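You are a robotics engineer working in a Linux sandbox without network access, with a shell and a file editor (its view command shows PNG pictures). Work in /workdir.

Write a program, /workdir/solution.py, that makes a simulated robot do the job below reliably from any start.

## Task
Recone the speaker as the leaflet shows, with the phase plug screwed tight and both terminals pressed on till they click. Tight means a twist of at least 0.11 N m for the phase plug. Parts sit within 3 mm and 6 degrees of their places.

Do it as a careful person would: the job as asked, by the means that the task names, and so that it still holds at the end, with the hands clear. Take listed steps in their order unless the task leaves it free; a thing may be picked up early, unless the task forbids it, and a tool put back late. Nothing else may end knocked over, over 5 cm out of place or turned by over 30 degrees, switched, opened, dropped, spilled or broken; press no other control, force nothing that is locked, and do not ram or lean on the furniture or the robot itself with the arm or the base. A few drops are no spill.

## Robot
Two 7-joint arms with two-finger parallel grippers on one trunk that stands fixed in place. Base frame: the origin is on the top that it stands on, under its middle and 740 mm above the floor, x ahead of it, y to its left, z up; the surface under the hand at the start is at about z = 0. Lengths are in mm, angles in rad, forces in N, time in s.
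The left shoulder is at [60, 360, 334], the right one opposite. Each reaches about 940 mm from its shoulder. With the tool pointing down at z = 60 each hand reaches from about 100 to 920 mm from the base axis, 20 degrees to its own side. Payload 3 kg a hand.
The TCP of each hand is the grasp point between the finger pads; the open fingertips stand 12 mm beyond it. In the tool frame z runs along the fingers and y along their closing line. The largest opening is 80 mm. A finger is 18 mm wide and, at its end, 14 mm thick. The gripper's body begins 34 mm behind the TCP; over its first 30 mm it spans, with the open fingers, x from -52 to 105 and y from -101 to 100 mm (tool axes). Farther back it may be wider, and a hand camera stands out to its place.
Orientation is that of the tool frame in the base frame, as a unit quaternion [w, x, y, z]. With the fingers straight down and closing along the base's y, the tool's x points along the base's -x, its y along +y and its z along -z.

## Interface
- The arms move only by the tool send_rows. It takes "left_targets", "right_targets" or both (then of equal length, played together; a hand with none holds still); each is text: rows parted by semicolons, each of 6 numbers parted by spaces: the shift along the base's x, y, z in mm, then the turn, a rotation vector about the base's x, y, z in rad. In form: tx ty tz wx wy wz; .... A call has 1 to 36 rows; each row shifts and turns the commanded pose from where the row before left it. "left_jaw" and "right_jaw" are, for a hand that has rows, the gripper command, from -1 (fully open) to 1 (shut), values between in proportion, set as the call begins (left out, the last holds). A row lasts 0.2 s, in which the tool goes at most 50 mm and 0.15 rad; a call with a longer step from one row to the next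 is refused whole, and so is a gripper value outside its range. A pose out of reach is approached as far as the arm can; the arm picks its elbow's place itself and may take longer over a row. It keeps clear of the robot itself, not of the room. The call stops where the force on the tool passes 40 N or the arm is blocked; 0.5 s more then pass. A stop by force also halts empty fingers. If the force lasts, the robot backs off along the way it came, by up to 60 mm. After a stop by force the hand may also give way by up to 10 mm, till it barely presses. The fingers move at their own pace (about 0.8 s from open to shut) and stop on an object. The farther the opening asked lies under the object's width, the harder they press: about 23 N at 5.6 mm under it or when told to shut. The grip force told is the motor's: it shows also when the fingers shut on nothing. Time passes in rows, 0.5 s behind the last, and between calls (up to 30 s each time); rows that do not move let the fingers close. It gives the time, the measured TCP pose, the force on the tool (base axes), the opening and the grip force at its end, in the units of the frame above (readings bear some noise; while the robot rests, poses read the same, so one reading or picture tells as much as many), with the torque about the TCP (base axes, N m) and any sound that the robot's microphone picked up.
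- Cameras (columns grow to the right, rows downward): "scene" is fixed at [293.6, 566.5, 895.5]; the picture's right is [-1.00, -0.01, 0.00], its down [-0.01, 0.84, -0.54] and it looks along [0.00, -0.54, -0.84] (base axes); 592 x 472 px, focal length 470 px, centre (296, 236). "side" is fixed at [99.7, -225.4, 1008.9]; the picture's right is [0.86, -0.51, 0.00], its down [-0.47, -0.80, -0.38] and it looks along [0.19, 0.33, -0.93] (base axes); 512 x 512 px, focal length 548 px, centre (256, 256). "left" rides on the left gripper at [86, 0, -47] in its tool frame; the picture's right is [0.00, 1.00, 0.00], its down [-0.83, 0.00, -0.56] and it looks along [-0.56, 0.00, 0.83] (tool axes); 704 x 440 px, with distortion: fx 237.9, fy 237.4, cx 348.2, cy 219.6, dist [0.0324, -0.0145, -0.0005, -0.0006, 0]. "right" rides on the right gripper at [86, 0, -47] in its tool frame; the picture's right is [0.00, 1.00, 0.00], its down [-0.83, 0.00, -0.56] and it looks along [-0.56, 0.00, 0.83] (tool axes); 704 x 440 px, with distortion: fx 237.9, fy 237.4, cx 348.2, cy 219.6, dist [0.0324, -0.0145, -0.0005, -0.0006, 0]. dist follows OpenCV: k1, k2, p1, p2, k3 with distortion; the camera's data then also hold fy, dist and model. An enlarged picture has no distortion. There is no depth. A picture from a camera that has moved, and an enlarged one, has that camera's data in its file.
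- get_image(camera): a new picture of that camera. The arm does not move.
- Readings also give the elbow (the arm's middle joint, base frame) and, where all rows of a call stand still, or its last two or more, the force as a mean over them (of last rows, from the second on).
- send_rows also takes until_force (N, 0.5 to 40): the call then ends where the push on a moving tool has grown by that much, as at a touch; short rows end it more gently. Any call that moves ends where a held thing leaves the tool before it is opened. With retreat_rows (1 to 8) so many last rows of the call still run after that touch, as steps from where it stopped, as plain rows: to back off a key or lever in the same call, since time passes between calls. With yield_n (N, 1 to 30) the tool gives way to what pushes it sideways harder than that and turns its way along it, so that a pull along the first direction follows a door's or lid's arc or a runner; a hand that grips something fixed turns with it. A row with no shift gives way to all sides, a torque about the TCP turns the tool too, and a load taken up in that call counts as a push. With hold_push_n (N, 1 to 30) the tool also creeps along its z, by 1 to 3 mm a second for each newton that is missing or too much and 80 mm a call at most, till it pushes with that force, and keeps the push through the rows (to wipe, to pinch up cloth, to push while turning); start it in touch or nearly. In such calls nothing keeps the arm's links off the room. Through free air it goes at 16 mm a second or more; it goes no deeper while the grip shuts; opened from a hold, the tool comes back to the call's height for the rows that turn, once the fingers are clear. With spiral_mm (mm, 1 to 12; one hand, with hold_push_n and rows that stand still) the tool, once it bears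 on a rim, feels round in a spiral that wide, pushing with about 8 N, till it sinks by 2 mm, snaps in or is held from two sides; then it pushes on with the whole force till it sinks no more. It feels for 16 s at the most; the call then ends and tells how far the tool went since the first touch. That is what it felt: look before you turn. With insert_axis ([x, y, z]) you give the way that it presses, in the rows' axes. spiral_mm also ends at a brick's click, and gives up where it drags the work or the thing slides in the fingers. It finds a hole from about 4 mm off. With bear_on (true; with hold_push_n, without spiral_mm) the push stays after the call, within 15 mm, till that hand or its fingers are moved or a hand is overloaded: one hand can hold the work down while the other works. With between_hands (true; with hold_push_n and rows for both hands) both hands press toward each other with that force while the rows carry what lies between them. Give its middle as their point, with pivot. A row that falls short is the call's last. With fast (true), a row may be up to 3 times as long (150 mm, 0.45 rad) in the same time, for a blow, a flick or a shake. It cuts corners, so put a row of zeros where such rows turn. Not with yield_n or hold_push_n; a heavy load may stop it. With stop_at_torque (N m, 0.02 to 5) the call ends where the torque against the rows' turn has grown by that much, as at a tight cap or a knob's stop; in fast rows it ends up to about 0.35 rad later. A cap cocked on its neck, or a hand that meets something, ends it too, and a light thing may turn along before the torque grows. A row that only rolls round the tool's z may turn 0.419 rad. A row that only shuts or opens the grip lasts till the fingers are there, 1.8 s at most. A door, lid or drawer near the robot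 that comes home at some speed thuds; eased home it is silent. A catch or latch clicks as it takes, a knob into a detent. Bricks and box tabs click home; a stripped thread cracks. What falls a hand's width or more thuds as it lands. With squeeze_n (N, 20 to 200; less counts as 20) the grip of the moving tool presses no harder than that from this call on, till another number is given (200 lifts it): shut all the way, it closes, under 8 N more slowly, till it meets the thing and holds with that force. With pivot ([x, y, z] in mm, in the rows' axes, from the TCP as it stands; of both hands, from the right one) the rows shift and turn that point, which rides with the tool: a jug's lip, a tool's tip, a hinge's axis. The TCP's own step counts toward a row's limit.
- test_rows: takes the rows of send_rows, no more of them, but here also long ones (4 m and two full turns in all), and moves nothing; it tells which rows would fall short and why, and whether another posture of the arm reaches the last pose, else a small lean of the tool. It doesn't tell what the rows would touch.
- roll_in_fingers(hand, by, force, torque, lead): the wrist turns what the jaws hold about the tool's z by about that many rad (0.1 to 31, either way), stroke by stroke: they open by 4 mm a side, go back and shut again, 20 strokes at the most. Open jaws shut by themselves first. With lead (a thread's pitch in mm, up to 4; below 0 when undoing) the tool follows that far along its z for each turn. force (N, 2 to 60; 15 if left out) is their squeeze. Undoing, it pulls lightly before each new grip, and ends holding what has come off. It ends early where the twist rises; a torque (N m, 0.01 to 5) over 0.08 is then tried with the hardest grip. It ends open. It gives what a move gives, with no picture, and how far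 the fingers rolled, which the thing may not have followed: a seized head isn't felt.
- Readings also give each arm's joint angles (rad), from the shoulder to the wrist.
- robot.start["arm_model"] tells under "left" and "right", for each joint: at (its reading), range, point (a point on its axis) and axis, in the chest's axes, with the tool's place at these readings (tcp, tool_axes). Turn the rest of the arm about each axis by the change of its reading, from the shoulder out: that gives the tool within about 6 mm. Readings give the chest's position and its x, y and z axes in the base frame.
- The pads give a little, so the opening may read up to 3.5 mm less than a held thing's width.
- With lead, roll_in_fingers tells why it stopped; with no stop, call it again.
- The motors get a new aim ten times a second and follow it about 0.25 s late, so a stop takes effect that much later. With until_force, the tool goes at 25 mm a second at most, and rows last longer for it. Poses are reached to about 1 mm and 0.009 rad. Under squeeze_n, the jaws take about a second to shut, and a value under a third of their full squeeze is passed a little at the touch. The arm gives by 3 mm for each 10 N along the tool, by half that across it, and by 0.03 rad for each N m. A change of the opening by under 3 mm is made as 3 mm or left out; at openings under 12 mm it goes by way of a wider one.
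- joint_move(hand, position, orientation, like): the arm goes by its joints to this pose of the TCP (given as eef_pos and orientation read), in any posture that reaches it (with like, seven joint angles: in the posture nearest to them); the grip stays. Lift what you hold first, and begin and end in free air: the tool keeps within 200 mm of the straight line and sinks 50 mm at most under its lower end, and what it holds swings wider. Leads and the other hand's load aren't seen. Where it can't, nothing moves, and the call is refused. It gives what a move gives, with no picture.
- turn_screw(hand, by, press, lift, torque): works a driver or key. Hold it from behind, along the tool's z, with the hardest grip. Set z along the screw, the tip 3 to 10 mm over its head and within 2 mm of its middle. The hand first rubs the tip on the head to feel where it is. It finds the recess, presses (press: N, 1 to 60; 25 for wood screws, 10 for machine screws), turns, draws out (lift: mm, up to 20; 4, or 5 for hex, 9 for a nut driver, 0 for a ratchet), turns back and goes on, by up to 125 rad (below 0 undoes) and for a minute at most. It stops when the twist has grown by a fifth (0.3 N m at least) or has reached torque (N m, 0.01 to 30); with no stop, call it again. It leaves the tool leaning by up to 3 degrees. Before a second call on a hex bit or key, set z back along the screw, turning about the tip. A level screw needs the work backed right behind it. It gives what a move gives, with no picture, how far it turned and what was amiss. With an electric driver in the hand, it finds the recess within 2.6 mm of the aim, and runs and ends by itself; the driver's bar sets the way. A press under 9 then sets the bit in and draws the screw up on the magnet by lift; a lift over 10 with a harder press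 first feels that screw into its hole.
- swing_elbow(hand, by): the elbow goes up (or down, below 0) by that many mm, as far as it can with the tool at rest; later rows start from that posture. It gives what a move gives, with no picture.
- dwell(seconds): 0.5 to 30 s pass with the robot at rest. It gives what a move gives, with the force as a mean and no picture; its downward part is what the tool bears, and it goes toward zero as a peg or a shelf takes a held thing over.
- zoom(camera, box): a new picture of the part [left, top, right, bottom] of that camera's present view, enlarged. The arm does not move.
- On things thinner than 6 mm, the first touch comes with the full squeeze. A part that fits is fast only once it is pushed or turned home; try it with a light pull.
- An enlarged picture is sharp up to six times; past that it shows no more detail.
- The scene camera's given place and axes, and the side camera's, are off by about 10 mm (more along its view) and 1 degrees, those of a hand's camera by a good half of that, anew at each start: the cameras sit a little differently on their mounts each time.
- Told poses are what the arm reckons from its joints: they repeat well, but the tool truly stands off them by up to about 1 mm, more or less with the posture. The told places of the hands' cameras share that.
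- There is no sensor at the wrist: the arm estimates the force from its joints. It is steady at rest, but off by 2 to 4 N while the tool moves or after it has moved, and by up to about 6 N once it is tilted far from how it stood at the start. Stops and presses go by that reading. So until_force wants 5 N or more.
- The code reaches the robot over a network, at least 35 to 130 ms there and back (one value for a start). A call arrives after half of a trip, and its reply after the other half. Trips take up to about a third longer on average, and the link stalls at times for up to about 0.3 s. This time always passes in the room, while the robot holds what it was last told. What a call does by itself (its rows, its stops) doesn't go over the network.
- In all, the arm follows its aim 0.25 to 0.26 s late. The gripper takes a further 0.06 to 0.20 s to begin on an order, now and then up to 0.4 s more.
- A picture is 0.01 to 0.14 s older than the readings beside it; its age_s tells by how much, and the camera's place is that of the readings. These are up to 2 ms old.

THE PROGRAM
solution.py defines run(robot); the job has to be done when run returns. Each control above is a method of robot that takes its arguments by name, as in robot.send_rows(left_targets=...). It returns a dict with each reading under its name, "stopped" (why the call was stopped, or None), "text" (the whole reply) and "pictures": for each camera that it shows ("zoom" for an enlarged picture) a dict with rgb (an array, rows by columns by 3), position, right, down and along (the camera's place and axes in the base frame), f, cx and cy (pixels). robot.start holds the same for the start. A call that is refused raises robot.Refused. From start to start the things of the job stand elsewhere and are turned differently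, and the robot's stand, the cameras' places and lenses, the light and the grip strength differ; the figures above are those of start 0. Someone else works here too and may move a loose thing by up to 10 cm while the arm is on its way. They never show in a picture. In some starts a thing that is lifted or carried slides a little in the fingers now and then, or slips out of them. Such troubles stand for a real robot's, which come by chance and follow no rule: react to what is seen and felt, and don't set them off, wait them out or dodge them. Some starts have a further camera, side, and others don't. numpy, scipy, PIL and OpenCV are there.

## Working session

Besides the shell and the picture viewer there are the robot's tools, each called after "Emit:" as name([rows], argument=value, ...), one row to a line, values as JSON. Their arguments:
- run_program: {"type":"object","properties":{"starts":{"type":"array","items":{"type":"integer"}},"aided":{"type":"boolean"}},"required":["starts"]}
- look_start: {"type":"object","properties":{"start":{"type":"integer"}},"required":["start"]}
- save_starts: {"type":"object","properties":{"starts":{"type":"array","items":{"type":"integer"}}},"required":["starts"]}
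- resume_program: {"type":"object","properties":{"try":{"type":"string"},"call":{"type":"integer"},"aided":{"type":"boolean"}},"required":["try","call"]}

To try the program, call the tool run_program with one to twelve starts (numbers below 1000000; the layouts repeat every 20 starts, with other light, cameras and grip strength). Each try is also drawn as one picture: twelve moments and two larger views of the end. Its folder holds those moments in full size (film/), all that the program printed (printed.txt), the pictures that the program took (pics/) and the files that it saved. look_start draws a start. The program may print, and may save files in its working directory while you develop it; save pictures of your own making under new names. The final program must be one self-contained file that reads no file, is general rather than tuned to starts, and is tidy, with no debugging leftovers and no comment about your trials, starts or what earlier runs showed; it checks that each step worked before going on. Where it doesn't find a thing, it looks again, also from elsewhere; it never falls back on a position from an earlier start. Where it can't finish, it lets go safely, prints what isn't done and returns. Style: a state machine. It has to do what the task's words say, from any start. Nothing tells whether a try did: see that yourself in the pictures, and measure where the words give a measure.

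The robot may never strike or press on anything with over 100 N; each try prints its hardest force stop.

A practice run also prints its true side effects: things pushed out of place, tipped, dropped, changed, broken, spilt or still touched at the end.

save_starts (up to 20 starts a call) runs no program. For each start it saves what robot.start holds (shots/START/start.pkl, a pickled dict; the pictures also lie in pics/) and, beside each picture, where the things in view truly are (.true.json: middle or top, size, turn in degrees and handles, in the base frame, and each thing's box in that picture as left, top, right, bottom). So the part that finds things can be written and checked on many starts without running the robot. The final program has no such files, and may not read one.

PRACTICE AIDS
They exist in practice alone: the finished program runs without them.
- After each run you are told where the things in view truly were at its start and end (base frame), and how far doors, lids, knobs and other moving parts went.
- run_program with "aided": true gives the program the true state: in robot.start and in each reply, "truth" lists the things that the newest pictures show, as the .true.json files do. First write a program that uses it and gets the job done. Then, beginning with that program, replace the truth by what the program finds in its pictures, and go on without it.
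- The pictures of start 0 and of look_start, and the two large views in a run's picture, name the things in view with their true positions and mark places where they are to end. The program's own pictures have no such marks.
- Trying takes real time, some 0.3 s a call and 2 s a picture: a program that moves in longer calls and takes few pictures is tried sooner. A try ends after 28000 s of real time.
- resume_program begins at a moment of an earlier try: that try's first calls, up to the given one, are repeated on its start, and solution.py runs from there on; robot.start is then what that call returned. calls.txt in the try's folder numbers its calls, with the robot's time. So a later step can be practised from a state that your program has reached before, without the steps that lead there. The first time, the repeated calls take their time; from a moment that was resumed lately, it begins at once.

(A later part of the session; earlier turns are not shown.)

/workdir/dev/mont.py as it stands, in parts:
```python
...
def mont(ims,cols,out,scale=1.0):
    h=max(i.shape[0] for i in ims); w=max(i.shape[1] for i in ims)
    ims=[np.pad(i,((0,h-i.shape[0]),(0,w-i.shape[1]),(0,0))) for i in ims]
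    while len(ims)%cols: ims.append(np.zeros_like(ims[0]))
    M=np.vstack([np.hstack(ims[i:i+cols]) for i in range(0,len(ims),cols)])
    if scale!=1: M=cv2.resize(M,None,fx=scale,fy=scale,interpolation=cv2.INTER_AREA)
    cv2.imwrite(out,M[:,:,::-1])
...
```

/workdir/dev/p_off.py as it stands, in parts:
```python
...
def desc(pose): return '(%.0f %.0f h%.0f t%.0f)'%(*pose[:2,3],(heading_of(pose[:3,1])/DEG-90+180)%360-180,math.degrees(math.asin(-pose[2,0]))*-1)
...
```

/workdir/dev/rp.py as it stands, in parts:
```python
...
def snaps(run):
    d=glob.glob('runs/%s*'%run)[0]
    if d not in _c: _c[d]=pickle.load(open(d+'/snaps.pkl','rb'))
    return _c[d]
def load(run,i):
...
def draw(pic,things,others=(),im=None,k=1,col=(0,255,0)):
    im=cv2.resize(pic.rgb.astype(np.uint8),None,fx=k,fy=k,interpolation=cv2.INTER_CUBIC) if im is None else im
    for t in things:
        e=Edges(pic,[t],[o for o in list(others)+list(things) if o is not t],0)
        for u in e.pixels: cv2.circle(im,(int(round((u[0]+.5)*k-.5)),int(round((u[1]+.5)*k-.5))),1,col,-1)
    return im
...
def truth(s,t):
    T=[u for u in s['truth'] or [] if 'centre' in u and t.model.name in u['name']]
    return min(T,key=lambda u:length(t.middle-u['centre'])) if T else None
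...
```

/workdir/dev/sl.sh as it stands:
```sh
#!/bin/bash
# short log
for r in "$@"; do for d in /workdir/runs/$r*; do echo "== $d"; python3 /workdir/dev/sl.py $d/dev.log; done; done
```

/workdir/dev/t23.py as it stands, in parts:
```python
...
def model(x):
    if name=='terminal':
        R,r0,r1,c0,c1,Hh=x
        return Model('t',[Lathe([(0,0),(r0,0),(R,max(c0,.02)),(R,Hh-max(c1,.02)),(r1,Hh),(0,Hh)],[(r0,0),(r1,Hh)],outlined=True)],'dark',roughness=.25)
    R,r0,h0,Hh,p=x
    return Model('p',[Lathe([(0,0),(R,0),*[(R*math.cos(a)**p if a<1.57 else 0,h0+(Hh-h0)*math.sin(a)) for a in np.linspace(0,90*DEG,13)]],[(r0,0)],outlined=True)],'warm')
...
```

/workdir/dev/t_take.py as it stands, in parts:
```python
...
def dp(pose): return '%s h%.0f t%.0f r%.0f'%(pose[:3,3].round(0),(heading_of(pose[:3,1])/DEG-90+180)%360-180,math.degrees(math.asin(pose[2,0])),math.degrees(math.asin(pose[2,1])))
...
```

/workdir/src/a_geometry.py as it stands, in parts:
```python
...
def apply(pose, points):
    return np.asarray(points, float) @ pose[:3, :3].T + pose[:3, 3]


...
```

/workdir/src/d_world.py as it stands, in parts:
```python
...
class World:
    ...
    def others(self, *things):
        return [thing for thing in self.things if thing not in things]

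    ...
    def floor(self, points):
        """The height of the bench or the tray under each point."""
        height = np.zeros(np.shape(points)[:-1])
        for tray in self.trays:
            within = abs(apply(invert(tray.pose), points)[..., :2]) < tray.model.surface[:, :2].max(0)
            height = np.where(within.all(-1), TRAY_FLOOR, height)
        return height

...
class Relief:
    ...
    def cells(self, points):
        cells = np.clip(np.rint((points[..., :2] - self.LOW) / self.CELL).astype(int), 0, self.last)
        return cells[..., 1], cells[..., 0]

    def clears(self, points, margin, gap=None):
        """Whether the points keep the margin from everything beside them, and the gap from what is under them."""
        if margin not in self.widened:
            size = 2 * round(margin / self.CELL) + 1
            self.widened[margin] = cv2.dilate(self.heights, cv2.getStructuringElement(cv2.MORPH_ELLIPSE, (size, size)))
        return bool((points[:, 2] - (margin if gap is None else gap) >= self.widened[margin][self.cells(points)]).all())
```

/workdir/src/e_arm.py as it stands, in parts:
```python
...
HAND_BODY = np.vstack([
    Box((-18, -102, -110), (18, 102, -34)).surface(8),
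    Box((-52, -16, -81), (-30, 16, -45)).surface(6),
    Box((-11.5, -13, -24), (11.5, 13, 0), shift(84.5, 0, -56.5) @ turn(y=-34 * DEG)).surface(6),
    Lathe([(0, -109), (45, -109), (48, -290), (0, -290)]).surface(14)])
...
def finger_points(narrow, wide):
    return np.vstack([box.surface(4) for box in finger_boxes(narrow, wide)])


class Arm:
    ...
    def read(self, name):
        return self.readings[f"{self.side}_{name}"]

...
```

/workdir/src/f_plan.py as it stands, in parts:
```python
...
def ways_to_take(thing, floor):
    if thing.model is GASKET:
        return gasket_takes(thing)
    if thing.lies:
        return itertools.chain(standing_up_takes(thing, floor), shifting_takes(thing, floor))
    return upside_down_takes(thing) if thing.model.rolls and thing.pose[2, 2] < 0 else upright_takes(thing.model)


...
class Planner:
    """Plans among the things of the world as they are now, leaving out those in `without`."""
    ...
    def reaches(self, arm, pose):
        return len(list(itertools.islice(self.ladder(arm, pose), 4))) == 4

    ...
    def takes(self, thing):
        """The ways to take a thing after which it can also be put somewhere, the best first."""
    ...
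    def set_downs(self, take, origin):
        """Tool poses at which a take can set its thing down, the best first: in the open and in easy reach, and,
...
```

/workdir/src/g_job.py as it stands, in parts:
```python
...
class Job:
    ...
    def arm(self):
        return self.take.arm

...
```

Emit:
run_program(starts=[516,511,500,503,509,513,514,515,519,506], aided=true)

```text
start 516: the program ran to its end; ended at 303 s after 181 calls; force stops 0; side effects: none; picture: runs/032_start516/film.png
truly, at the start (base frame, mm): voice coil middle [208.0, 227.0, 30.0], turned -87.0 degrees; yellow spider middle [358.0, -121.0, 11.0], turned -94.0 degrees; paper cone middle [345.0, 277.0, 20.0], turned 1.0 degrees; cork gasket middle [379.0, -239.0, 11.0], turned -94.0 degrees; cork gasket middle [325.0, -235.0, 11.0], turned -94.0 degrees; cork gasket middle [271.0, -232.0, 11.0], turned -94.0 degrees; cork gasket middle [217.0, -228.0, 11.0], turned -94.0 degrees; phase plug middle [197.0, 296.0, 36.0], turned -87.0 degrees; red terminal middle [202.0, -95.0, 13.0], turned 168.0 degrees; black terminal middle [126.0, -115.0, 8.0], turned 72.0 degrees; recone leaflet middle [553.0, 58.0, 133.0], turned -93.0 degrees; green parts tray middle [288.0, 314.0, 9.0], turned -87.0 degrees; speaker basket middle [290.0, 65.0, 43.0], turned -90.0 degrees; red grille cloth middle [386.0, 557.0, 21.0], its own corners [[403.0, 646.0, 1.0], [467.0, 549.0, 1.0], [287.0, 503.0, 1.0], [318.0, 551.0, 37.0]], 23% lying open; cream parts tray middle [294.0, -179.0, 7.0], turned -94.0 degrees
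truly, at the end (base frame, mm): voice coil middle [307.0, 66.0, 37.0], turned -109.0 degrees; yellow spider middle [340.0, -52.0, 18.0], turned -95.0 degrees; paper cone middle [345.0, 277.0, 20.0], turned 1.0 degrees; cork gasket middle [379.0, -239.0, 11.0], turned -94.0 degrees; cork gasket middle [325.0, -235.0, 11.0], turned -94.0 degrees; cork gasket middle [271.0, -232.0, 11.0], turned -94.0 degrees; cork gasket middle [217.0, -228.0, 11.0], turned -94.0 degrees; phase plug middle [197.0, 296.0, 36.0], turned -87.0 degrees; red terminal middle [202.0, -95.0, 13.0], turned 168.0 degrees; black terminal middle [126.0, -115.0, 8.0], turned 72.0 degrees; red grille cloth middle [386.0, 557.0, 21.0], its own corners [[403.0, 646.0, 1.0], [467.0, 549.0, 1.0], [287.0, 503.0, 1.0], [318.0, 551.0, 37.0]], 23% lying open; green parts tray middle [288.0, 314.0, 9.0], turned -87.0 degrees
Not done: spider, cone, gasket, gasket, gasket, gasket, phase plug, black terminal, red terminal

start 511: the program ran to its end; ended at 1113 s after 717 calls; force stops 0; side effects: none; picture: runs/032_start511/film.png
truly, at the start (base frame, mm): voice coil middle [210.0, 228.0, 30.0], turned -90.0 degrees; yellow spider middle [372.0, -123.0, 11.0], turned -95.0 degrees; paper cone middle [317.0, 328.0, 20.0], turned -90.0 degrees; cork gasket middle [390.0, -241.0, 11.0], turned -95.0 degrees; cork gasket middle [336.0, -236.0, 11.0], turned -95.0 degrees; cork gasket middle [282.0, -231.0, 11.0], turned -95.0 degrees; cork gasket middle [228.0, -227.0, 11.0], turned -95.0 degrees; phase plug middle [203.0, 298.0, 36.0], turned -90.0 degrees; red terminal middle [122.0, -103.0, 8.0], turned -26.0 degrees; black terminal middle [149.0, -138.0, 8.0], turned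 175.0 degrees; recone leaflet middle [560.0, 75.0, 133.0], turned -90.0 degrees; green parts tray middle [295.0, 310.0, 9.0], turned -90.0 degrees; cream parts tray middle [307.0, -180.0, 7.0], turned -95.0 degrees; speaker basket middle [290.0, 65.0, 43.0], turned -90.0 degrees; red grille cloth middle [386.0, 557.0, 21.0], its own corners [[403.0, 646.0, 1.0], [467.0, 549.0, 1.0], [287.0, 503.0, 1.0], [318.0, 551.0, 37.0]], 23% lying open
truly, at the end (base frame, mm): voice coil middle [307.0, 65.0, 37.0], turned -110.0 degrees; yellow spider middle [307.0, 64.0, 50.0], turned -96.0 degrees; paper cone middle [306.0, 65.0, 71.0], turned -110.0 degrees; cork gasket middle [379.0, 65.0, 88.0], turned -90.0 degrees; cork gasket middle [306.0, 137.0, 88.0], turned -1.0 degrees; cork gasket middle [233.0, 64.0, 88.0], turned 91.0 degrees; cork gasket middle [306.0, -7.0, 88.0], turned -180.0 degrees; phase plug middle [306.0, 65.0, 82.0], turned -166.0 degrees; red terminal middle [195.0, 45.0, 44.0], turned -91.0 degrees; black terminal middle [195.0, 85.0, 44.0], turned -142.0 degrees; red grille cloth middle [386.0, 557.0, 21.0], its own corners [[403.0, 646.0, 1.0], [467.0, 549.0, 1.0], [287.0, 503.0, 1.0], [318.0, 551.0, 37.0]], 23% lying open; green parts tray middle [295.0, 310.0, 9.0], turned -90.0 degrees; recone leaflet middle [560.0, 75.0, 133.0], turned -90.0 degrees; cream parts tray middle [307.0, -180.0, 7.0], turned -95.0 degrees

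start 500: the program ran to its end; ended at 1415 s after 845 calls; force stops 0; side effects: none; picture: runs/032_start500/film.png
truly, at the start (base frame, mm): voice coil middle [250.0, 218.0, 30.0], turned -88.0 degrees; yellow spider middle [423.0, -151.0, 11.0], turned -100.0 degrees; paper cone middle [354.0, 321.0, 20.0], turned -88.0 degrees; cork gasket middle [430.0, -271.0, 11.0], turned -100.0 degrees; cork gasket middle [377.0, -261.0, 11.0], turned -100.0 degrees; cork gasket middle [323.0, -252.0, 11.0], turned -100.0 degrees; cork gasket middle [270.0, -242.0, 11.0], turned -100.0 degrees; phase plug middle [228.0, 295.0, 18.0], turned -82.0 degrees; red terminal middle [102.0, -102.0, 8.0], turned -92.0 degrees; black terminal middle [277.0, -111.0, 13.0], turned 54.0 degrees; recone leaflet middle [610.0, 75.0, 133.0], turned -90.0 degrees; cream parts tray middle [353.0, -202.0, 7.0], turned -100.0 degrees; green parts tray middle [333.0, 302.0, 9.0], turned -88.0 degrees; speaker basket middle [340.0, 65.0, 43.0], turned -90.0 degrees; red grille cloth middle [436.0, 557.0, 21.0], its own corners [[453.0, 646.0, 1.0], [517.0, 549.0, 1.0], [337.0, 503.0, 1.0], [368.0, 551.0, 37.0]], 23% lying open
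truly, at the end (base frame, mm): voice coil middle [357.0, 64.0, 37.0], turned -141.0 degrees; yellow spider middle [357.0, 64.0, 50.0], turned -118.0 degrees; paper cone middle [357.0, 64.0, 71.0], turned -88.0 degrees; cork gasket middle [356.0, -9.0, 88.0], turned 179.0 degrees; cork gasket middle [284.0, 66.0, 88.0], turned 89.0 degrees; cork gasket middle [429.0, 64.0, 88.0], turned -91.0 degrees; cork gasket middle [358.0, 137.0, 88.0], turned -1.0 degrees; phase plug middle [357.0, 64.0, 82.0], turned -35.0 degrees; red terminal middle [245.0, 46.0, 44.0], turned -68.0 degrees; black terminal middle [246.0, 86.0, 44.0], turned -152.0 degrees; red grille cloth middle [436.0, 557.0, 21.0], its own corners [[453.0, 646.0, 1.0], [517.0, 549.0, 1.0], [337.0, 503.0, 1.0], [368.0, 551.0, 37.0]], 23% lying open; cream parts tray middle [353.0, -202.0, 7.0], turned -100.0 degrees; green parts tray middle [333.0, 302.0, 9.0], turned -88.0 degrees; recone leaflet middle [610.0, 75.0, 133.0], turned -90.0 degrees

start 503: the program ran to its end; ended at 859 s after 509 calls; force stops 0; side effects: none; picture: runs/032_start503/film.png
truly, at the start (base frame, mm): voice coil middle [259.0, 222.0, 30.0], turned -90.0 degrees; yellow spider middle [405.0, -128.0, 11.0], turned -90.0 degrees; paper cone middle [380.0, 262.0, 20.0], turned 4.0 degrees; cork gasket middle [433.0, -244.0, 11.0], turned -90.0 degrees; cork gasket middle [379.0, -244.0, 11.0], turned -90.0 degrees; cork gasket middle [325.0, -244.0, 11.0], turned -90.0 degrees; cork gasket middle [271.0, -244.0, 11.0], turned -90.0 degrees; phase plug middle [252.0, 347.0, 18.0], turned 66.0 degrees; red terminal middle [184.0, -175.0, 8.0], turned -106.0 degrees; black terminal middle [261.0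, -155.0, 13.0], turned -113.0 degrees; recone leaflet middle [611.0, 77.0, 133.0], turned -89.0 degrees; cream parts tray middle [345.0, -190.0, 7.0], turned -90.0 degrees; speaker basket middle [340.0, 65.0, 43.0], turned -90.0 degrees; green parts tray middle [344.0, 304.0, 9.0], turned -90.0 degrees
truly, at the end (base frame, mm): voice coil middle [357.0, 64.0, 37.0], turned -110.0 degrees; yellow spider middle [357.0, 65.0, 50.0], turned -80.0 degrees; paper cone middle [357.0, 63.0, 71.0], turned -5.0 degrees; cork gasket middle [358.0, -8.0, 88.0], turned -179.0 degrees; cork gasket middle [430.0, 64.0, 88.0], turned -90.0 degrees; cork gasket middle [357.0, 135.0, 88.0], turned 0.0 degrees; cork gasket middle [285.0, 64.0, 88.0], turned 90.0 degrees; phase plug middle [210.0, 334.0, 24.0], turned 67.0 degrees; red terminal middle [184.0, -175.0, 8.0], turned -106.0 degrees; black terminal middle [261.0, -155.0, 13.0], turned -113.0 degrees; red grille cloth middle [436.0, 557.0, 21.0], its own corners [[453.0, 646.0, 1.0], [517.0, 549.0, 1.0], [337.0, 503.0, 1.0], [368.0, 551.0, 37.0]], 23% lying open; green parts tray middle [341.0, 304.0, 9.0], turned -90.0 degrees; cream parts tray middle [345.0, -190.0, 7.0], turned -90.0 degrees; recone leaflet middle [611.0, 77.0, 133.0], turned -89.0 degrees
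Not done: phase plug, black terminal, red terminal

start 509: the program ran to its end; ended at 1316 s after 745 calls; force stops 0; side effects: none; picture: runs/032_start509/film.png
truly, at the start (base frame, mm): voice coil middle [269.0, 228.0, 30.0], turned -87.0 degrees; yellow spider middle [415.0, -130.0, 11.0], turned -90.0 degrees; paper cone middle [371.0, 333.0, 20.0], turned -87.0 degrees; cork gasket middle [442.0, -246.0, 11.0], turned -90.0 degrees; cork gasket middle [388.0, -245.0, 11.0], turned -90.0 degrees; cork gasket middle [334.0, -245.0, 11.0], turned -90.0 degrees; cork gasket middle [252.0, -256.0, 11.0], turned 105.0 degrees; phase plug middle [259.0, 297.0, 36.0], turned -87.0 degrees; red terminal middle [115.0, -112.0, 8.0], turned 99.0 degrees; black terminal middle [247.0, -97.0, 13.0], turned -144.0 degrees; recone leaflet middle [600.0, 32.0, 133.0], turned -90.0 degrees; green parts tray middle [350.0, 314.0, 9.0], turned -87.0 degrees; speaker basket middle [340.0, 65.0, 43.0], turned -90.0 degrees; red grille cloth middle [436.0, 557.0, 21.0], its own corners [[453.0, 646.0, 1.0], [517.0, 549.0, 1.0], [337.0, 503.0, 1.0], [368.0, 551.0, 37.0]], 23% lying open
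truly, at the end (base frame, mm): voice coil middle [357.0, 65.0, 37.0], turned -165.0 degrees; yellow spider middle [357.0, 65.0, 50.0], turned -81.0 degrees; paper cone middle [358.0, 65.0, 71.0], turned -93.0 degrees; cork gasket middle [356.0, -8.0, 88.0], turned 180.0 degrees; cork gasket middle [430.0, 63.0, 88.0], turned -91.0 degrees; cork gasket middle [359.0, 137.0, 88.0], turned -1.0 degrees; cork gasket middle [285.0, 66.0, 88.0], turned 89.0 degrees; phase plug middle [357.0, 64.0, 82.0], turned -103.0 degrees; red terminal middle [245.0, 46.0, 44.0], turned 9.0 degrees; black terminal middle [246.0, 86.0, 44.0], turned -128.0 degrees; red grille cloth middle [436.0, 557.0, 21.0], its own corners [[453.0, 646.0, 1.0], [517.0, 549.0, 1.0], [337.0, 503.0, 1.0], [368.0, 551.0, 37.0]], 23% lying open; green parts tray middle [350.0, 314.0, 9.0], turned -87.0 degrees; cream parts tray middle [355.0, -191.0, 7.0], turned -90.0 degrees

start 513: the program ran to its end; ended at 1094 s after 654 calls; force stops 0; side effects: none; picture: runs/032_start513/film.png
truly, at the start (base frame, mm): voice coil middle [250.0, 117.0, 30.0], turned -90.0 degrees; yellow spider middle [294.0, -218.0, 11.0], turned 0.0 degrees; paper cone middle [357.0, 216.0, 20.0], turned -90.0 degrees; cork gasket middle [446.0, -249.0, 11.0], turned 85.0 degrees; cork gasket middle [379.0, -344.0, 11.0], turned -90.0 degrees; cork gasket middle [325.0, -344.0, 11.0], turned -90.0 degrees; cork gasket middle [271.0, -344.0, 11.0], turned -90.0 degrees; phase plug middle [259.0, 220.0, 18.0], turned 3.0 degrees; red terminal middle [211.0, -207.0, 8.0], turned -179.0 degrees; black terminal middle [174.0, -278.0, 8.0], turned -79.0 degrees; recone leaflet middle [609.0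, 14.0, 133.0], turned -90.0 degrees; cream parts tray middle [345.0, -290.0, 7.0], turned -90.0 degrees; speaker basket middle [341.0, -35.0, 43.0], turned -90.0 degrees
truly, at the end (base frame, mm): voice coil middle [356.0, -33.0, 37.0], turned -148.0 degrees; yellow spider middle [356.0, -33.0, 50.0], turned 22.0 degrees; paper cone middle [356.0, -33.0, 71.0], turned -98.0 degrees; cork gasket middle [284.0, -36.0, 88.0], turned 92.0 degrees; cork gasket middle [427.0, -30.0, 88.0], turned -88.0 degrees; cork gasket middle [359.0, -105.0, 88.0], turned -178.0 degrees; cork gasket middle [354.0, 39.0, 88.0], turned 2.0 degrees; phase plug middle [357.0, -33.0, 82.0], turned -132.0 degrees; red terminal middle [247.0, -57.0, 44.0], turned -86.0 degrees; black terminal middle [245.0, -17.0, 44.0], turned -95.0 degrees; red grille cloth middle [436.0, 457.0, 21.0], its own corners [[453.0, 546.0, 1.0], [517.0, 450.0, 1.0], [337.0, 403.0, 1.0], [367.0, 451.0, 37.0]], 23% lying open; cream parts tray middle [345.0, -290.0, 7.0], turned -90.0 degrees

start 514: the program ran to its end; ended at 1074 s after 669 calls; force stops 0; side effects: none; picture: runs/032_start514/film.png
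truly, at the start (base frame, mm): voice coil middle [262.0, 219.0, 30.0], turned -89.0 degrees; yellow spider middle [423.0, -132.0, 11.0], turned -98.0 degrees; paper cone middle [367.0, 322.0, 20.0], turned -89.0 degrees; cork gasket middle [434.0, -251.0, 11.0], turned -98.0 degrees; cork gasket middle [380.0, -243.0, 11.0], turned -98.0 degrees; cork gasket middle [327.0, -235.0, 11.0], turned -98.0 degrees; cork gasket middle [251.0, -224.0, 11.0], turned 110.0 degrees; phase plug middle [253.0, 261.0, 18.0], turned -50.0 degrees; red terminal middle [162.0, -113.0, 8.0], turned 81.0 degrees; black terminal middle [252.0, -124.0, 13.0], turned -96.0 degrees; recone leaflet middle [610.0, 75.0, 133.0], turned -90.0 degrees; green parts tray middle [345.0, 303.0, 9.0], turned -89.0 degrees; cream parts tray middle [354.0, -185.0, 7.0], turned -98.0 degrees; red grille cloth middle [436.0, 557.0, 21.0], its own corners [[453.0, 646.0, 1.0], [517.0, 550.0, 1.0], [337.0, 503.0, 1.0], [367.0, 551.0, 37.0]], 23% lying open; speaker basket middle [340.0, 65.0, 43.0], turned -90.0 degrees
truly, at the end (base frame, mm): voice coil middle [357.0, 64.0, 37.0], turned -111.0 degrees; yellow spider middle [357.0, 64.0, 50.0], turned -80.0 degrees; paper cone middle [358.0, 64.0, 71.0], turned -120.0 degrees; cork gasket middle [429.0, 62.0, 88.0], turned -92.0 degrees; cork gasket middle [355.0, -9.0, 88.0], turned 178.0 degrees; cork gasket middle [358.0, 136.0, 88.0], turned -2.0 degrees; cork gasket middle [285.0, 66.0, 88.0], turned 88.0 degrees; phase plug middle [357.0, 64.0, 82.0], turned 53.0 degrees; red terminal middle [245.0, 47.0, 44.0], turned -107.0 degrees; black terminal middle [246.0, 87.0, 44.0], turned 171.0 degrees; red grille cloth middle [436.0, 557.0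, 21.0], its own corners [[453.0, 646.0, 1.0], [517.0, 550.0, 1.0], [337.0, 503.0, 1.0], [367.0, 551.0, 37.0]], 23% lying open; green parts tray middle [345.0, 303.0, 9.0], turned -89.0 degrees; cream parts tray middle [354.0, -185.0, 7.0], turned -98.0 degrees

start 515: the program ran to its end; ended at 1070 s after 644 calls; force stops 0; side effects: none; picture: runs/032_start515/film.png
truly, at the start (base frame, mm): voice coil middle [224.0, 172.0, 30.0], turned -84.0 degrees; yellow spider middle [369.0, -169.0, 11.0], turned -94.0 degrees; paper cone middle [321.0, 282.0, 20.0], turned -84.0 degrees; cork gasket middle [389.0, -286.0, 11.0], turned -94.0 degrees; cork gasket middle [335.0, -282.0, 11.0], turned -94.0 degrees; cork gasket middle [281.0, -279.0, 11.0], turned -94.0 degrees; cork gasket middle [227.0, -275.0, 11.0], turned -94.0 degrees; phase plug middle [204.0, 266.0, 18.0], turned 67.0 degrees; red terminal middle [140.0, -152.0, 8.0], turned 106.0 degrees; black terminal middle [41.0, -138.0, 8.0], turned 51.0 degrees; recone leaflet middle [561.0, 26.0, 133.0], turned -91.0 degrees; speaker basket middle [290.0, 15.0, 43.0], turned -90.0 degrees; green parts tray middle [301.0, 262.0, 9.0], turned -84.0 degrees; cream parts tray middle [305.0, -226.0, 7.0], turned -94.0 degrees
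truly, at the end (base frame, mm): voice coil middle [308.0, 15.0, 37.0], turned -135.0 degrees; yellow spider middle [307.0, 15.0, 50.0], turned -114.0 degrees; paper cone middle [308.0, 14.0, 71.0], turned -105.0 degrees; cork gasket middle [237.0, 14.0, 88.0], turned 90.0 degrees; cork gasket middle [380.0, 16.0, 88.0], turned -90.0 degrees; cork gasket middle [307.0, -58.0, 88.0], turned -179.0 degrees; cork gasket middle [308.0, 88.0, 88.0], turned 1.0 degrees; phase plug middle [307.0, 16.0, 82.0], turned 25.0 degrees; red terminal middle [196.0, -5.0, 44.0], turned -146.0 degrees; black terminal middle [196.0, 35.0, 44.0], turned -65.0 degrees; red grille cloth middle [386.0, 507.0, 21.0], its own corners [[403.0, 596.0, 1.0], [467.0, 500.0, 1.0], [287.0, 453.0, 1.0], [317.0, 501.0, 37.0]], 23% lying open; cream parts tray middle [305.0, -226.0, 7.0], turned -94.0 degrees

start 519: the program ran to its end; ended at 325 s after 158 calls; force stops 0; side effects: none; picture: runs/032_start519/film.png
truly, at the start (base frame, mm): voice coil middle [258.0, 123.0, 30.0], turned -86.0 degrees; yellow spider middle [394.0, -211.0, 11.0], turned -91.0 degrees; paper cone middle [357.0, 231.0, 20.0], turned -86.0 degrees; cork gasket middle [421.0, -327.0, 11.0], turned -91.0 degrees; cork gasket middle [367.0, -326.0, 11.0], turned -91.0 degrees; cork gasket middle [313.0, -326.0, 11.0], turned -91.0 degrees; cork gasket middle [259.0, -325.0, 11.0], turned -91.0 degrees; phase plug middle [246.0, 193.0, 36.0], turned -86.0 degrees; red terminal middle [260.0, -207.0, 13.0], turned -36.0 degrees; black terminal middle [108.0, -190.0, 8.0], turned 133.0 degrees; recone leaflet middle [596.0, 54.0, 133.0], turned -90.0 degrees; cream parts tray middle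 [333.0, -272.0, 7.0], turned -91.0 degrees; speaker basket middle [341.0, -35.0, 43.0], turned -90.0 degrees; green parts tray middle [337.0, 211.0, 9.0], turned -86.0 degrees
truly, at the end (base frame, mm): voice coil middle [274.0, 176.0, 34.0], turned 127.0 degrees; yellow spider middle [394.0, -211.0, 11.0], turned -91.0 degrees; paper cone middle [358.0, 231.0, 20.0], turned -86.0 degrees; cork gasket middle [421.0, -327.0, 11.0], turned -91.0 degrees; cork gasket middle [367.0, -326.0, 11.0], turned -91.0 degrees; cork gasket middle [313.0, -326.0, 11.0], turned -91.0 degrees; cork gasket middle [259.0, -325.0, 11.0], turned -91.0 degrees; phase plug middle [246.0, 193.0, 36.0], turned -86.0 degrees; red terminal middle [260.0, -207.0, 13.0], turned -36.0 degrees; black terminal middle [108.0, -190.0, 8.0], turned 133.0 degrees; red grille cloth middle [436.0, 457.0, 21.0], its own corners [[453.0, 546.0, 1.0], [517.0, 450.0, 1.0], [337.0, 403.0, 1.0], [367.0, 451.0, 37.0]], 23% lying open; cream parts tray middle [333.0, -272.0, 7.0], turned -91.0 degrees; monitor leaflet middle [478.0, 845.0, 513.0], turned -90.0 degrees
Not done: voice coil, spider, cone, gasket, gasket, gasket, gasket, phase plug, black terminal, red terminal

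start 506: the program ran to its end; ended at 1294 s after 792 calls; force stops 0; side effects: none; picture: runs/032_start506/film.png
truly, at the start (base frame, mm): voice coil middle [260.0, 228.0, 30.0], turned -90.0 degrees; yellow spider middle [405.0, -110.0, 11.0], turned -88.0 degrees; paper cone middle [367.0, 328.0, 20.0], turned -90.0 degrees; cork gasket middle [437.0, -225.0, 11.0], turned -88.0 degrees; cork gasket middle [383.0, -227.0, 11.0], turned -88.0 degrees; cork gasket middle [329.0, -229.0, 11.0], turned -88.0 degrees; cork gasket middle [275.0, -231.0, 11.0], turned -88.0 degrees; phase plug middle [253.0, 298.0, 36.0], turned -90.0 degrees; red terminal middle [157.0, -116.0, 8.0], turned -16.0 degrees; black terminal middle [134.0, -210.0, 8.0], turned -123.0 degrees; recone leaflet middle [602.0, 43.0, 133.0], turned -88.0 degrees; speaker basket middle [340.0, 65.0, 43.0], turned -90.0 degrees; green parts tray middle [345.0, 310.0, 9.0], turned -90.0 degrees; cream parts tray middle [347.0, -174.0, 7.0], turned -88.0 degrees; red grille cloth middle [436.0, 557.0, 21.0], its own corners [[453.0, 646.0, 1.0], [517.0, 549.0, 1.0], [337.0, 503.0, 1.0], [368.0, 551.0, 37.0]], 23% lying open
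truly, at the end (base frame, mm): voice coil middle [356.0, 64.0, 37.0], turned -113.0 degrees; yellow spider middle [357.0, 63.0, 50.0], turned -108.0 degrees; paper cone middle [357.0, 64.0, 71.0], turned -78.0 degrees; cork gasket middle [355.0, -9.0, 88.0], turned 177.0 degrees; cork gasket middle [285.0, 67.0, 88.0], turned 88.0 degrees; cork gasket middle [430.0, 60.0, 88.0], turned -92.0 degrees; cork gasket middle [361.0, 136.0, 88.0], turned -2.0 degrees; phase plug middle [357.0, 63.0, 82.0], turned -123.0 degrees; red terminal middle [245.0, 48.0, 44.0], turned -138.0 degrees; black terminal middle [247.0, 88.0, 44.0], turned -166.0 degrees; red grille cloth middle [436.0, 557.0, 21.0], its own corners [[453.0, 646.0, 1.0], [517.0, 549.0, 1.0], [337.0, 503.0, 1.0], [368.0, 551.0, 37.0]], 23% lying open; green parts tray middle [345.0, 310.0, 9.0], turned -90.0 degrees; cream parts tray middle [347.0, -174.0, 7.0], turned -88.0 degrees
```

```bash
cd /workdir; dev/sl.sh 032 | sed 's/ {0.0 stopped in row [0-9]* ([a-z]* hand): the held[^}]*}/ SLIP/g; s/ down rel//g; s/ca\[-\?[01]\.[0-9]\]//g' | cut -c1-620; grep -c "leant\|Traceback" runs/032*/dev.log | tr '\n' ' '
```

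```text
== /workdir/runs/032_start500
vc@70 Sr NO-sees ; Sr DROP rel SEARCH ; R / s@168 Sr c {52.2 None ['heard: thud']} DROP~ rel HUNT ; Sr NO-sees ; Sr NO-sees ; NO-pin SEARCH ; NO-pin HUNT ; R / c@403 Sr c {59.6 None ['heard: thud']} DROP~ rel SEARCH??~ HUNT ; R | Sl c {22.2 None ['heard: thud']} DROP~ rel SEARCH??~ ; L ; L ; R ; R / pp@846 Xr ; Tr ; Sr  scr[-3.6!] / bt@1073 Tl ; Sr c {27.0 None ['heard: thud']} DROP~ rel HUNT SEARCH ; Sr  pr[-1.5!] / rt@1275 Xl ; Tl ; Sl  pr[-1.5!] REVIEW ok ok ok ok FINISH
== /workdir/runs/032_start503
vc@72 R / s@127 R / c@178 R | L ; R ; L ; L / pp@401<5~0?> Xr ; Tl down~~ DROP~ NO-hold rel SEARCH ; Tr down SLIP~ NO-hold rel HUNT ; NO-pin SEARCH HUNT ; NO-pin SEARCH??~ ; NO-pin HUNT ; NO-pin SEARCH??~ GIVE_UP FINISH
== /workdir/runs/032_start506
vc@68 NO-pin SEARCH ; R / s@201 Sr c DROP~ rel HUNT ; R / c@329 Sr c {59.6 None ['heard: thud']} DROP~ rel SEARCH HUNT ; R | Sl c {22.4 None ['heard: thud']} DROP~ rel SEARCH?? ; L ; L ; R ; R / pp@737<1~8?> Sr  scr[-4.7!] / bt@898 Xl down DROP~ NO-hold rel HUNT ; Xl ; Tl ; Sr  pr[-1.8!] / rt@1111 Xl NO-sees ; Xl ; Tl DROP rel SEARCH ; Tr ; Sr  pr[-1.2!] REVIEW ok ok ok ok FINISH
== /workdir/runs/032_start509
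vc@77 Sr c {44.2 None ['heard: thud']} DROP~ rel SEARCH ; R / s@210 R / c@264 R | L ; ; L ; Sr DROP rel HUNT ; R ; Xl ; L / pp@632? Sr  scr[-6.5!] / bt@798 Xl ; Tl DROP rel SEARCH ; Xl ; Tl ; Sr  pr[-1.8!] / rt@1012 Tl ; Sl DROP rel HUNT ; Tr ; Tl ; Sl  pr[-1.6!] REVIEW ok ok ok ok FINISH
== /workdir/runs/032_start511
vc@76 R / s@138 R / c@191 R | L ; Sl c {22.3 None ['heard: thud']} DROP~ rel SEARCH ; L ; L ; R / pp@452<4~32?> Xr ; Sr  scr[-4.5!] / bt@656 Tl down DROP~ NO-hold rel HUNT ; Xl ; Tl ; Sr  pr[-1.7!] / rt@887 Xl NO-sees ;<4~32?> Xl ; Xl DROP rel SEARCH ; Xl ; Tl ; Sl  pr[-1.5!] REVIEW ok ok ok ok FINISH
== /workdir/runs/032_start513
vc@72 Sr DROP rel SEARCH ; R / s@163 L / c@202 R | R ; Sl c {22.3 None ['heard: thud']} DROP~ rel HUNT ; L ; R ; L / pp@512 Tr ; Sr  scr[-5.1!] / bt@736 Xl down DROP~ NO-hold rel SEARCH ;~ Xl ; Tl ; Sl  pr[-1.7!] / rt@904 Xl DROP rel HUNT ; Tl down<7~3?> rel ; Sl  pr[-1.5!] REVIEW ok ok ok ok FINISH
== /workdir/runs/032_start514
vc@69 Sr NO-sees ; R / s@133 R / c@182 Sr DROP rel SEARCH ; R | R ; R ; Sl c {22.5 None ['heard: thud']} DROP~ rel HUNT ; L ; L / pp@535<5~20?> Xr ; Tr ; Sr  scr[-4.8!] / bt@785 Xl ; Tl ; Sr  pr[-1.7!] / rt@905 Tl DROP rel SEARCH ; Tr ; Sr  pr[-1.2!] REVIEW ok ok ok ok FINISH
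== /workdir/runs/032_start515
vc@71 Sr DROP rel SEARCH ; R / s@158 L / c@200 R | Sl c {22.6 None ['heard: thud']} DROP~ rel HUNT ; L ; L ; L ; R / pp@515 Xr ; Tr ; Sr  scr[-6.2!] / bt@736<6~0?> Xl ; Tl ; Sl  pr[-1.7!] / rt@878 Tl down DROP~ NO-hold rel SEARCH ;~ Xl down<0~4?> rel ; Tl ; Sl  pr[-1.6!] REVIEW ok ok ok ok FINISH
== /workdir/runs/032_start516
vc@75 R / s@136 Sr c DROP~ rel SEARCH ; NO-pin HUNT ; ; ; ; ; ; ; ; ; ; GIVE_UP FINISH
== /workdir/runs/032_start519
vc@68 Sr c {44.1 None ['heard: thud']} DROP~ rel SEARCH ; ; NO-pin HUNT ; ; ; ; ; ; ; ; ; GIVE_UP FINISH
runs/032_start500/dev.log:0 runs/032_start503/dev.log:0 runs/032_start506/dev.log:0 runs/032_start509/dev.log:0 runs/032_start511/dev.log:0 runs/032_start513/dev.log:0 runs/032_start514/dev.log:0 runs/032_start515/dev.log:0 runs/032_start516/dev.log:0 runs/032_start519/dev.log:0 
```

```bash
cd /workdir; python3 - <<'E'
exec(open("dev/t_take.py").read().split("\nif __name__")[0])
ims=[]
for run in ('032_start516','032_start519','032_start503'):
    S=snaps(run); I=[i for i,s in enumerate(S) if s['state']=='inspect'][-2:]
    for i in I:
        pic,w,part,s=load(run,i); T=truth(s,part); print(run,i,desc(part),T and (T['centre'],T['tilt']))
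        ims.append(draw(pic,[part],w.others(part)))
mont(ims,2,'v/m.png',0.9)
E
grep -A40 "DROPPED phase" runs/032_start503/dev.log | grep -v "pic \|speaker" | cut -c1-150 | head -5;  sed -n '/DROPPED phase/,$p' runs/032_start503/dev.log | grep "pin\|hunted\|sees\|hold" | cut -c1-150
```

```text
032_start516 52 spider[339.1 -52.3  18.1] z[ 1 26 96] q0.72 ([340.0, -52.0, 18.0], 15)
032_start516 53 spider[339.3 -52.4  18.1] z[ 1 26 96] q0.75 ([340.0, -52.0, 18.0], 15)
032_start519 47 voice c[273.  176.7  33.6] z[ -6 -66 -75] q0.68 ([274.0, 176.0, 34.0], 135)
032_start519 48 voice c[273.  177.   33.6] z[ -6 -66 -75] q0.74 ([274.0, 176.0, 34.0], 135)
032_start503 121 phase p[244.9  54.7  21.9] z[  7 -21  98] q0.53 ([210.0, 334.0, 24.0], 66)
032_start503 122 phase p[244.9  54.7  21.9] z[  7 -21  98] q0.53 ([210.0, 334.0, 24.0], 66)
  DROPPED phase plug (294.7 269.4 94.4 h54 t41)
    no travel l (351.5 -149.5 80.5 h-180 t-36)
  hold False op 0.0 [ 5.9  0.4 10.7] lean 89.3 phase p[287.8 260.2  90.3] z[59 81  1] q0.90 err[ 2.8  4.2 72.3] tilt90
RELEASE t=480 cpu=65 phase plug 
SEARCH t=484 cpu=65 phase plug 
  hold False op 0.0 [ 5.9  0.4 10.7] lean 89.3 phase p[287.8 260.2  90.3] z[59 81  1] q0.90 err[ 2.8  4.2 72.3] tilt90
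  pin True phase p[285.2 256.   17.9] z[58 81  0] q0.90 err[ 0.2 -0.  -0.1] tilt90
  sees True phase p[285.2 256.1  17.9] z[58 81  0] q0.78 err[ 0.2  0.1 -0.1] tilt90
  sees True phase p[285.2 256.   18. ] z[58 81  0] q0.81 err[0.2 0.  0. ] tilt90
  hold True op 25.1 [ 1.  -0.2  4.4] lean 89.8 phase p[285.3 256.6  72.2] z[58 81  0] q0.78 err[0.3 0.6 0.2] tilt90
  hold False op 0.0 [ 1.  -0.2  4.4] lean 81.6 phase p[248.2 272.6  83.3] z[29 95 15] q0.78 err[ 42.2 -63.4  51.3] tilt41
  hunted ['phase p[245.   55.   22.4] z[  6 -21  98] q0.55 err[  35.  -279.    -1.6] tilt66']
  pin False phase p[245.   55.   22.4] z[  6 -21  98] q0.55 err[  35.  -279.    -1.6] tilt66
  hunted ['phase p[244.9  52.4  20.9] z[  7 -10  99] q0.54 err[  34.9 -281.6   -3.1] tilt66']
  pin False phase p[244.9  52.4  20.9] z[  7 -10  99] q0.54 err[  34.9 -281.6   -3.1] tilt66
  pin False phase p[204.5 337.3  13. ] z[-100   -1    0] q0.45 err[ -5.5   3.3 -11. ] tilt66
  hunted ['phase p[244.9  54.7  21.9] z[  7 -21  98] q0.53 err[  34.9 -279.3   -2.1] tilt66']
  pin False phase p[244.9  54.7  21.9] z[  7 -21  98] q0.53 err[  34.9 -279.3   -2.1] tilt66
```

View /workdir/v/m.png

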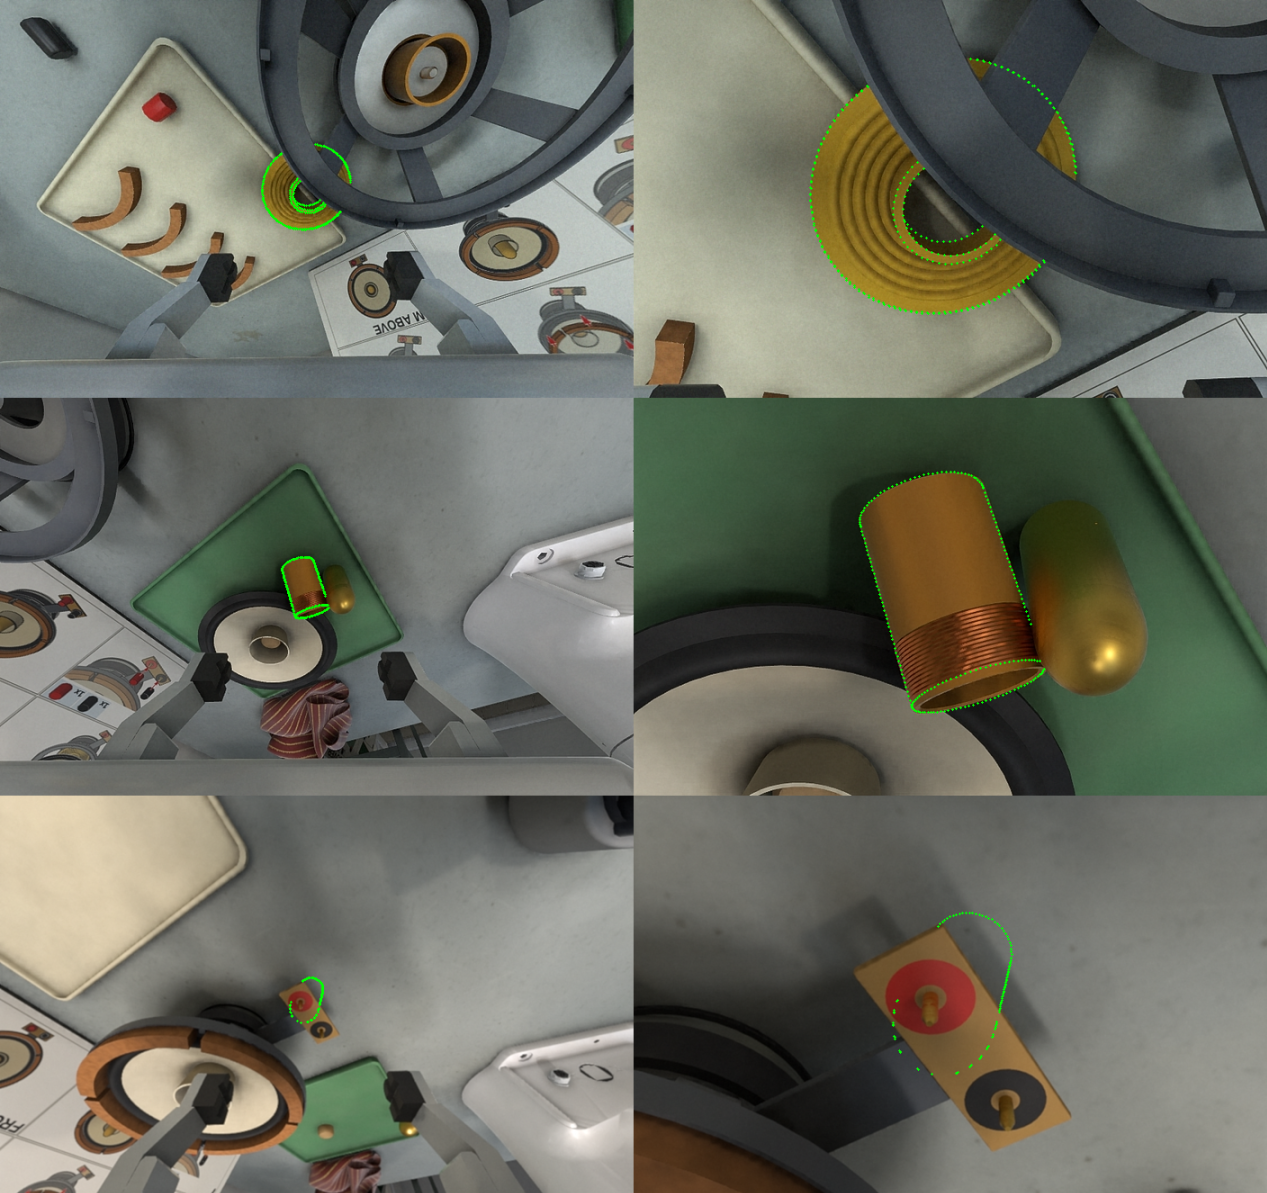

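```bash
cd /workdir; cat > dev/t516.py <<'E'
exec(open("dev/t_take.py").read().split("\nif __name__")[0])
pic,w,part,s=load(sys.argv[1],int(sys.argv[2])); pl=Planner(arms,w,part); print(desc(part))
rows=[]
for way in ways_to_take(part,w.floor(part.middle)):
    pose=part.pose@way.hold
    F,Bd=apply(pose,finger_points(way.width,way.width+5)),apply(pose,HAND_BODY)
    pl.relief.clears(F,1.5,1); pl.relief.clears(Bd,3)
    f=((F[:,2]-pl.relief.widened[1.5][pl.relief.cells(F)]).min()-1,(Bd[:,2]-pl.relief.widened[3][pl.relief.cells(Bd)]).min()-3)
    rows.append((min(f),f,way,pose))
for m,f,way,pose in sorted(rows,key=lambda r:-r[0])[:8]:
    print('STX'[way.purpose],dp(pose),np.round(f,1),[pl.reaches(a,pose) for a in arms],[next(pl.set_downs(replace(way,arm=a),part.middle),None) is not None for a in arms if way.purpose])
E
python3 dev/t516.py 032_start516 53; python3 dev/t516.py 032_start519 48
```

```text
spider[339.3 -52.4  18.1] z[ 1 26 96] q0.75
X [339. -49.  32.] h-91 t33 r-0 [10.7 33.9] [False, True] [False, False]
X [339. -48.  32.] h-47 t24 r-11 [10.  32.9] [True, True] [False, False]
X [339. -49.  32.] h-47 t36 r-11 [ 9.4 25.3] [True, True] [False, False]
X [339. -49.  32.] h-62 t7 r-8 [ 8.7 45. ] [True, True] [False, False]
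X [339. -48.  32.] h-62 t22 r-8 [ 8.3 32.7] [True, True] [False, False]
X [339. -49.  32.] h-76 t5 r-4 [ 6.7 42.3] [True, True] [False, False]
X [339. -49.  32.] h-62 t34 r-8 [ 6.2 28.3] [True, True] [False, False]
X [339. -48.  32.] h-91 t20 r-0 [ 5.8 30.5] [False, True] [False, False]
voice c[273.  177.   33.6] z[ -6 -66 -75] q0.74
X [268. 177.  50.] h-5 t-20 r-0 [7.1 5.9] [True, False] [True, True]
X [268. 177.  50.] h175 t20 r0 [7.1 5.9] [True, False] [True, True]
X [273. 177.  51.] h-5 t48 r-0 [5.  5.4] [True, True] [True, True]
X [278. 177.  51.] h-5 t48 r-0 [5.  5.4] [True, True] [True, True]
X [273. 177.  51.] h-5 t35 r-0 [ 5.  21.3] [True, True] [True, True]
X [268. 177.  50.] h-5 t20 r-0 [ 5.  38.1] [True, True] [True, True]
X [273. 177.  50.] h-5 t-20 r-0 [5.  5.8] [True, False] [True, True]
X [273. 177.  50.] h175 t20 r0 [5.  5.8] [True, False] [True, True]
```

```bash
cd /workdir; cat >> dev/t516.py <<'E'
m,f,way,pose=sorted(rows,key=lambda r:-r[0])[1]
places,free=pl.free_places; print(part.model.reach,np.sort(free)[-12:],places[np.argsort(free)[-6:]])
t0=time.time(); print([('STX'[k.purpose],k.arm.side,dp(part.pose@k.hold)) for k in itertools.islice(pl.takes(part),3)],time.time()-t0)
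E
python3 dev/t516.py 032_start516 53 | tail -8; python3 dev/t516.py 032_start519 48 | tail -8; sed -n '/DROPPED/,$p' runs/032_start519/dev.log | grep -v "pic " | cut -c1-150 | sed -n '4,32p'
```

```text
X [339. -48.  32.] h-91 t20 r-0 [ 5.8 30.5] [False, True] [False, False]
46.345684804520914 [38.39 38.67 38.68 39.   40.18 40.5  42.58 52.48 54.24 54.3  55.43 58.5 ] [[ 410.  150.    0.]
 [ 260. -120.    5.]
 [ 230.  360.    5.]
 [ 320. -120.    5.]
 [ 290. -120.    5.]
 [ 350. -120.    5.]]
[] 1.747072696685791
X [273. 177.  50.] h175 t20 r0 [5.  5.8] [True, False] [True, True]
30.064763428305902 [63.   65.09 68.66 75.79 81.   82.5  84.   86.98 88.5  91.18 93.   95.09] [[380. 420.   0.]
 [350. 420.   0.]
 [320. 420.   0.]
 [290. 420.   0.]
 [260. 420.   0.]
 [230. 420.   0.]]
[('X', 'right', '[273. 177.  48.] h-5 t0 r-0'), ('X', 'right', '[273. 177.  50.] h-5 t20 r-0'), ('X', 'right', '[273. 177.  48.] h175 t0 r0')] 0.41484880447387695
SEARCH t=113 cpu=21 voice coil 
INSPECT t=118 cpu=23 voice coil 
  pin True voice c[273.8 181.5  21.7] z[-14 -99   0] q0.40 err[ -0.2   5.5 -12.3] tilt135
APPROACH t=124 cpu=24 voice coil 
INSPECT t=124 cpu=25 voice coil 
  pin False voice c[273.3 181.7  21.7] z[-12 -99   0] q0.41 err[ -0.7   5.7 -12.3] tilt135
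HUNT t=128 cpu=26 voice coil 
  speaker True [357.2 -34.9   0.2] yaw 0.12 q0.66
  hunted []
  hunted ['voice c[272.7 176.9  34.5] z[ -8 -71 -70] q0.80 err[-1.3  0.9  0.5] tilt135']
INSPECT t=197 cpu=48 voice coil 
  pin True voice c[272.9 176.6  33.8] z[ -6 -66 -75] q0.67 err[-1.1  0.6 -0.2] tilt135
APPROACH t=211 cpu=50 voice coil 
INSPECT t=211 cpu=59 voice coil 
  pin True voice c[273.1 176.7  33.9] z[ -6 -66 -75] q0.69 err[-0.9  0.7 -0.1] tilt135
APPROACH t=225 cpu=60 voice coil 
INSPECT t=225 cpu=69 voice coil 
  pin True voice c[273.1 176.7  33.9] z[ -6 -66 -75] q0.67 err[-0.9  0.7 -0.1] tilt135
APPROACH t=238 cpu=70 voice coil 
INSPECT t=238 cpu=78 voice coil 
  pin True voice c[273.1 176.6  33.9] z[ -6 -66 -75] q0.67 err[-0.9  0.6 -0.1] tilt135
APPROACH t=250 cpu=79 voice coil 
INSPECT t=250 cpu=88 voice coil 
  pin True voice c[272.9 176.6  33.8] z[ -6 -66 -75] q0.69 err[-1.1  0.6 -0.2] tilt135
APPROACH t=263 cpu=90 voice coil 
INSPECT t=263 cpu=96 voice coil 
  pin True voice c[273.  176.6  33.8] z[ -6 -66 -75] q0.69 err[-1.   0.6 -0.2] tilt135
APPROACH t=274 cpu=98 voice coil 
INSPECT t=274 cpu=104 voice coil 
```

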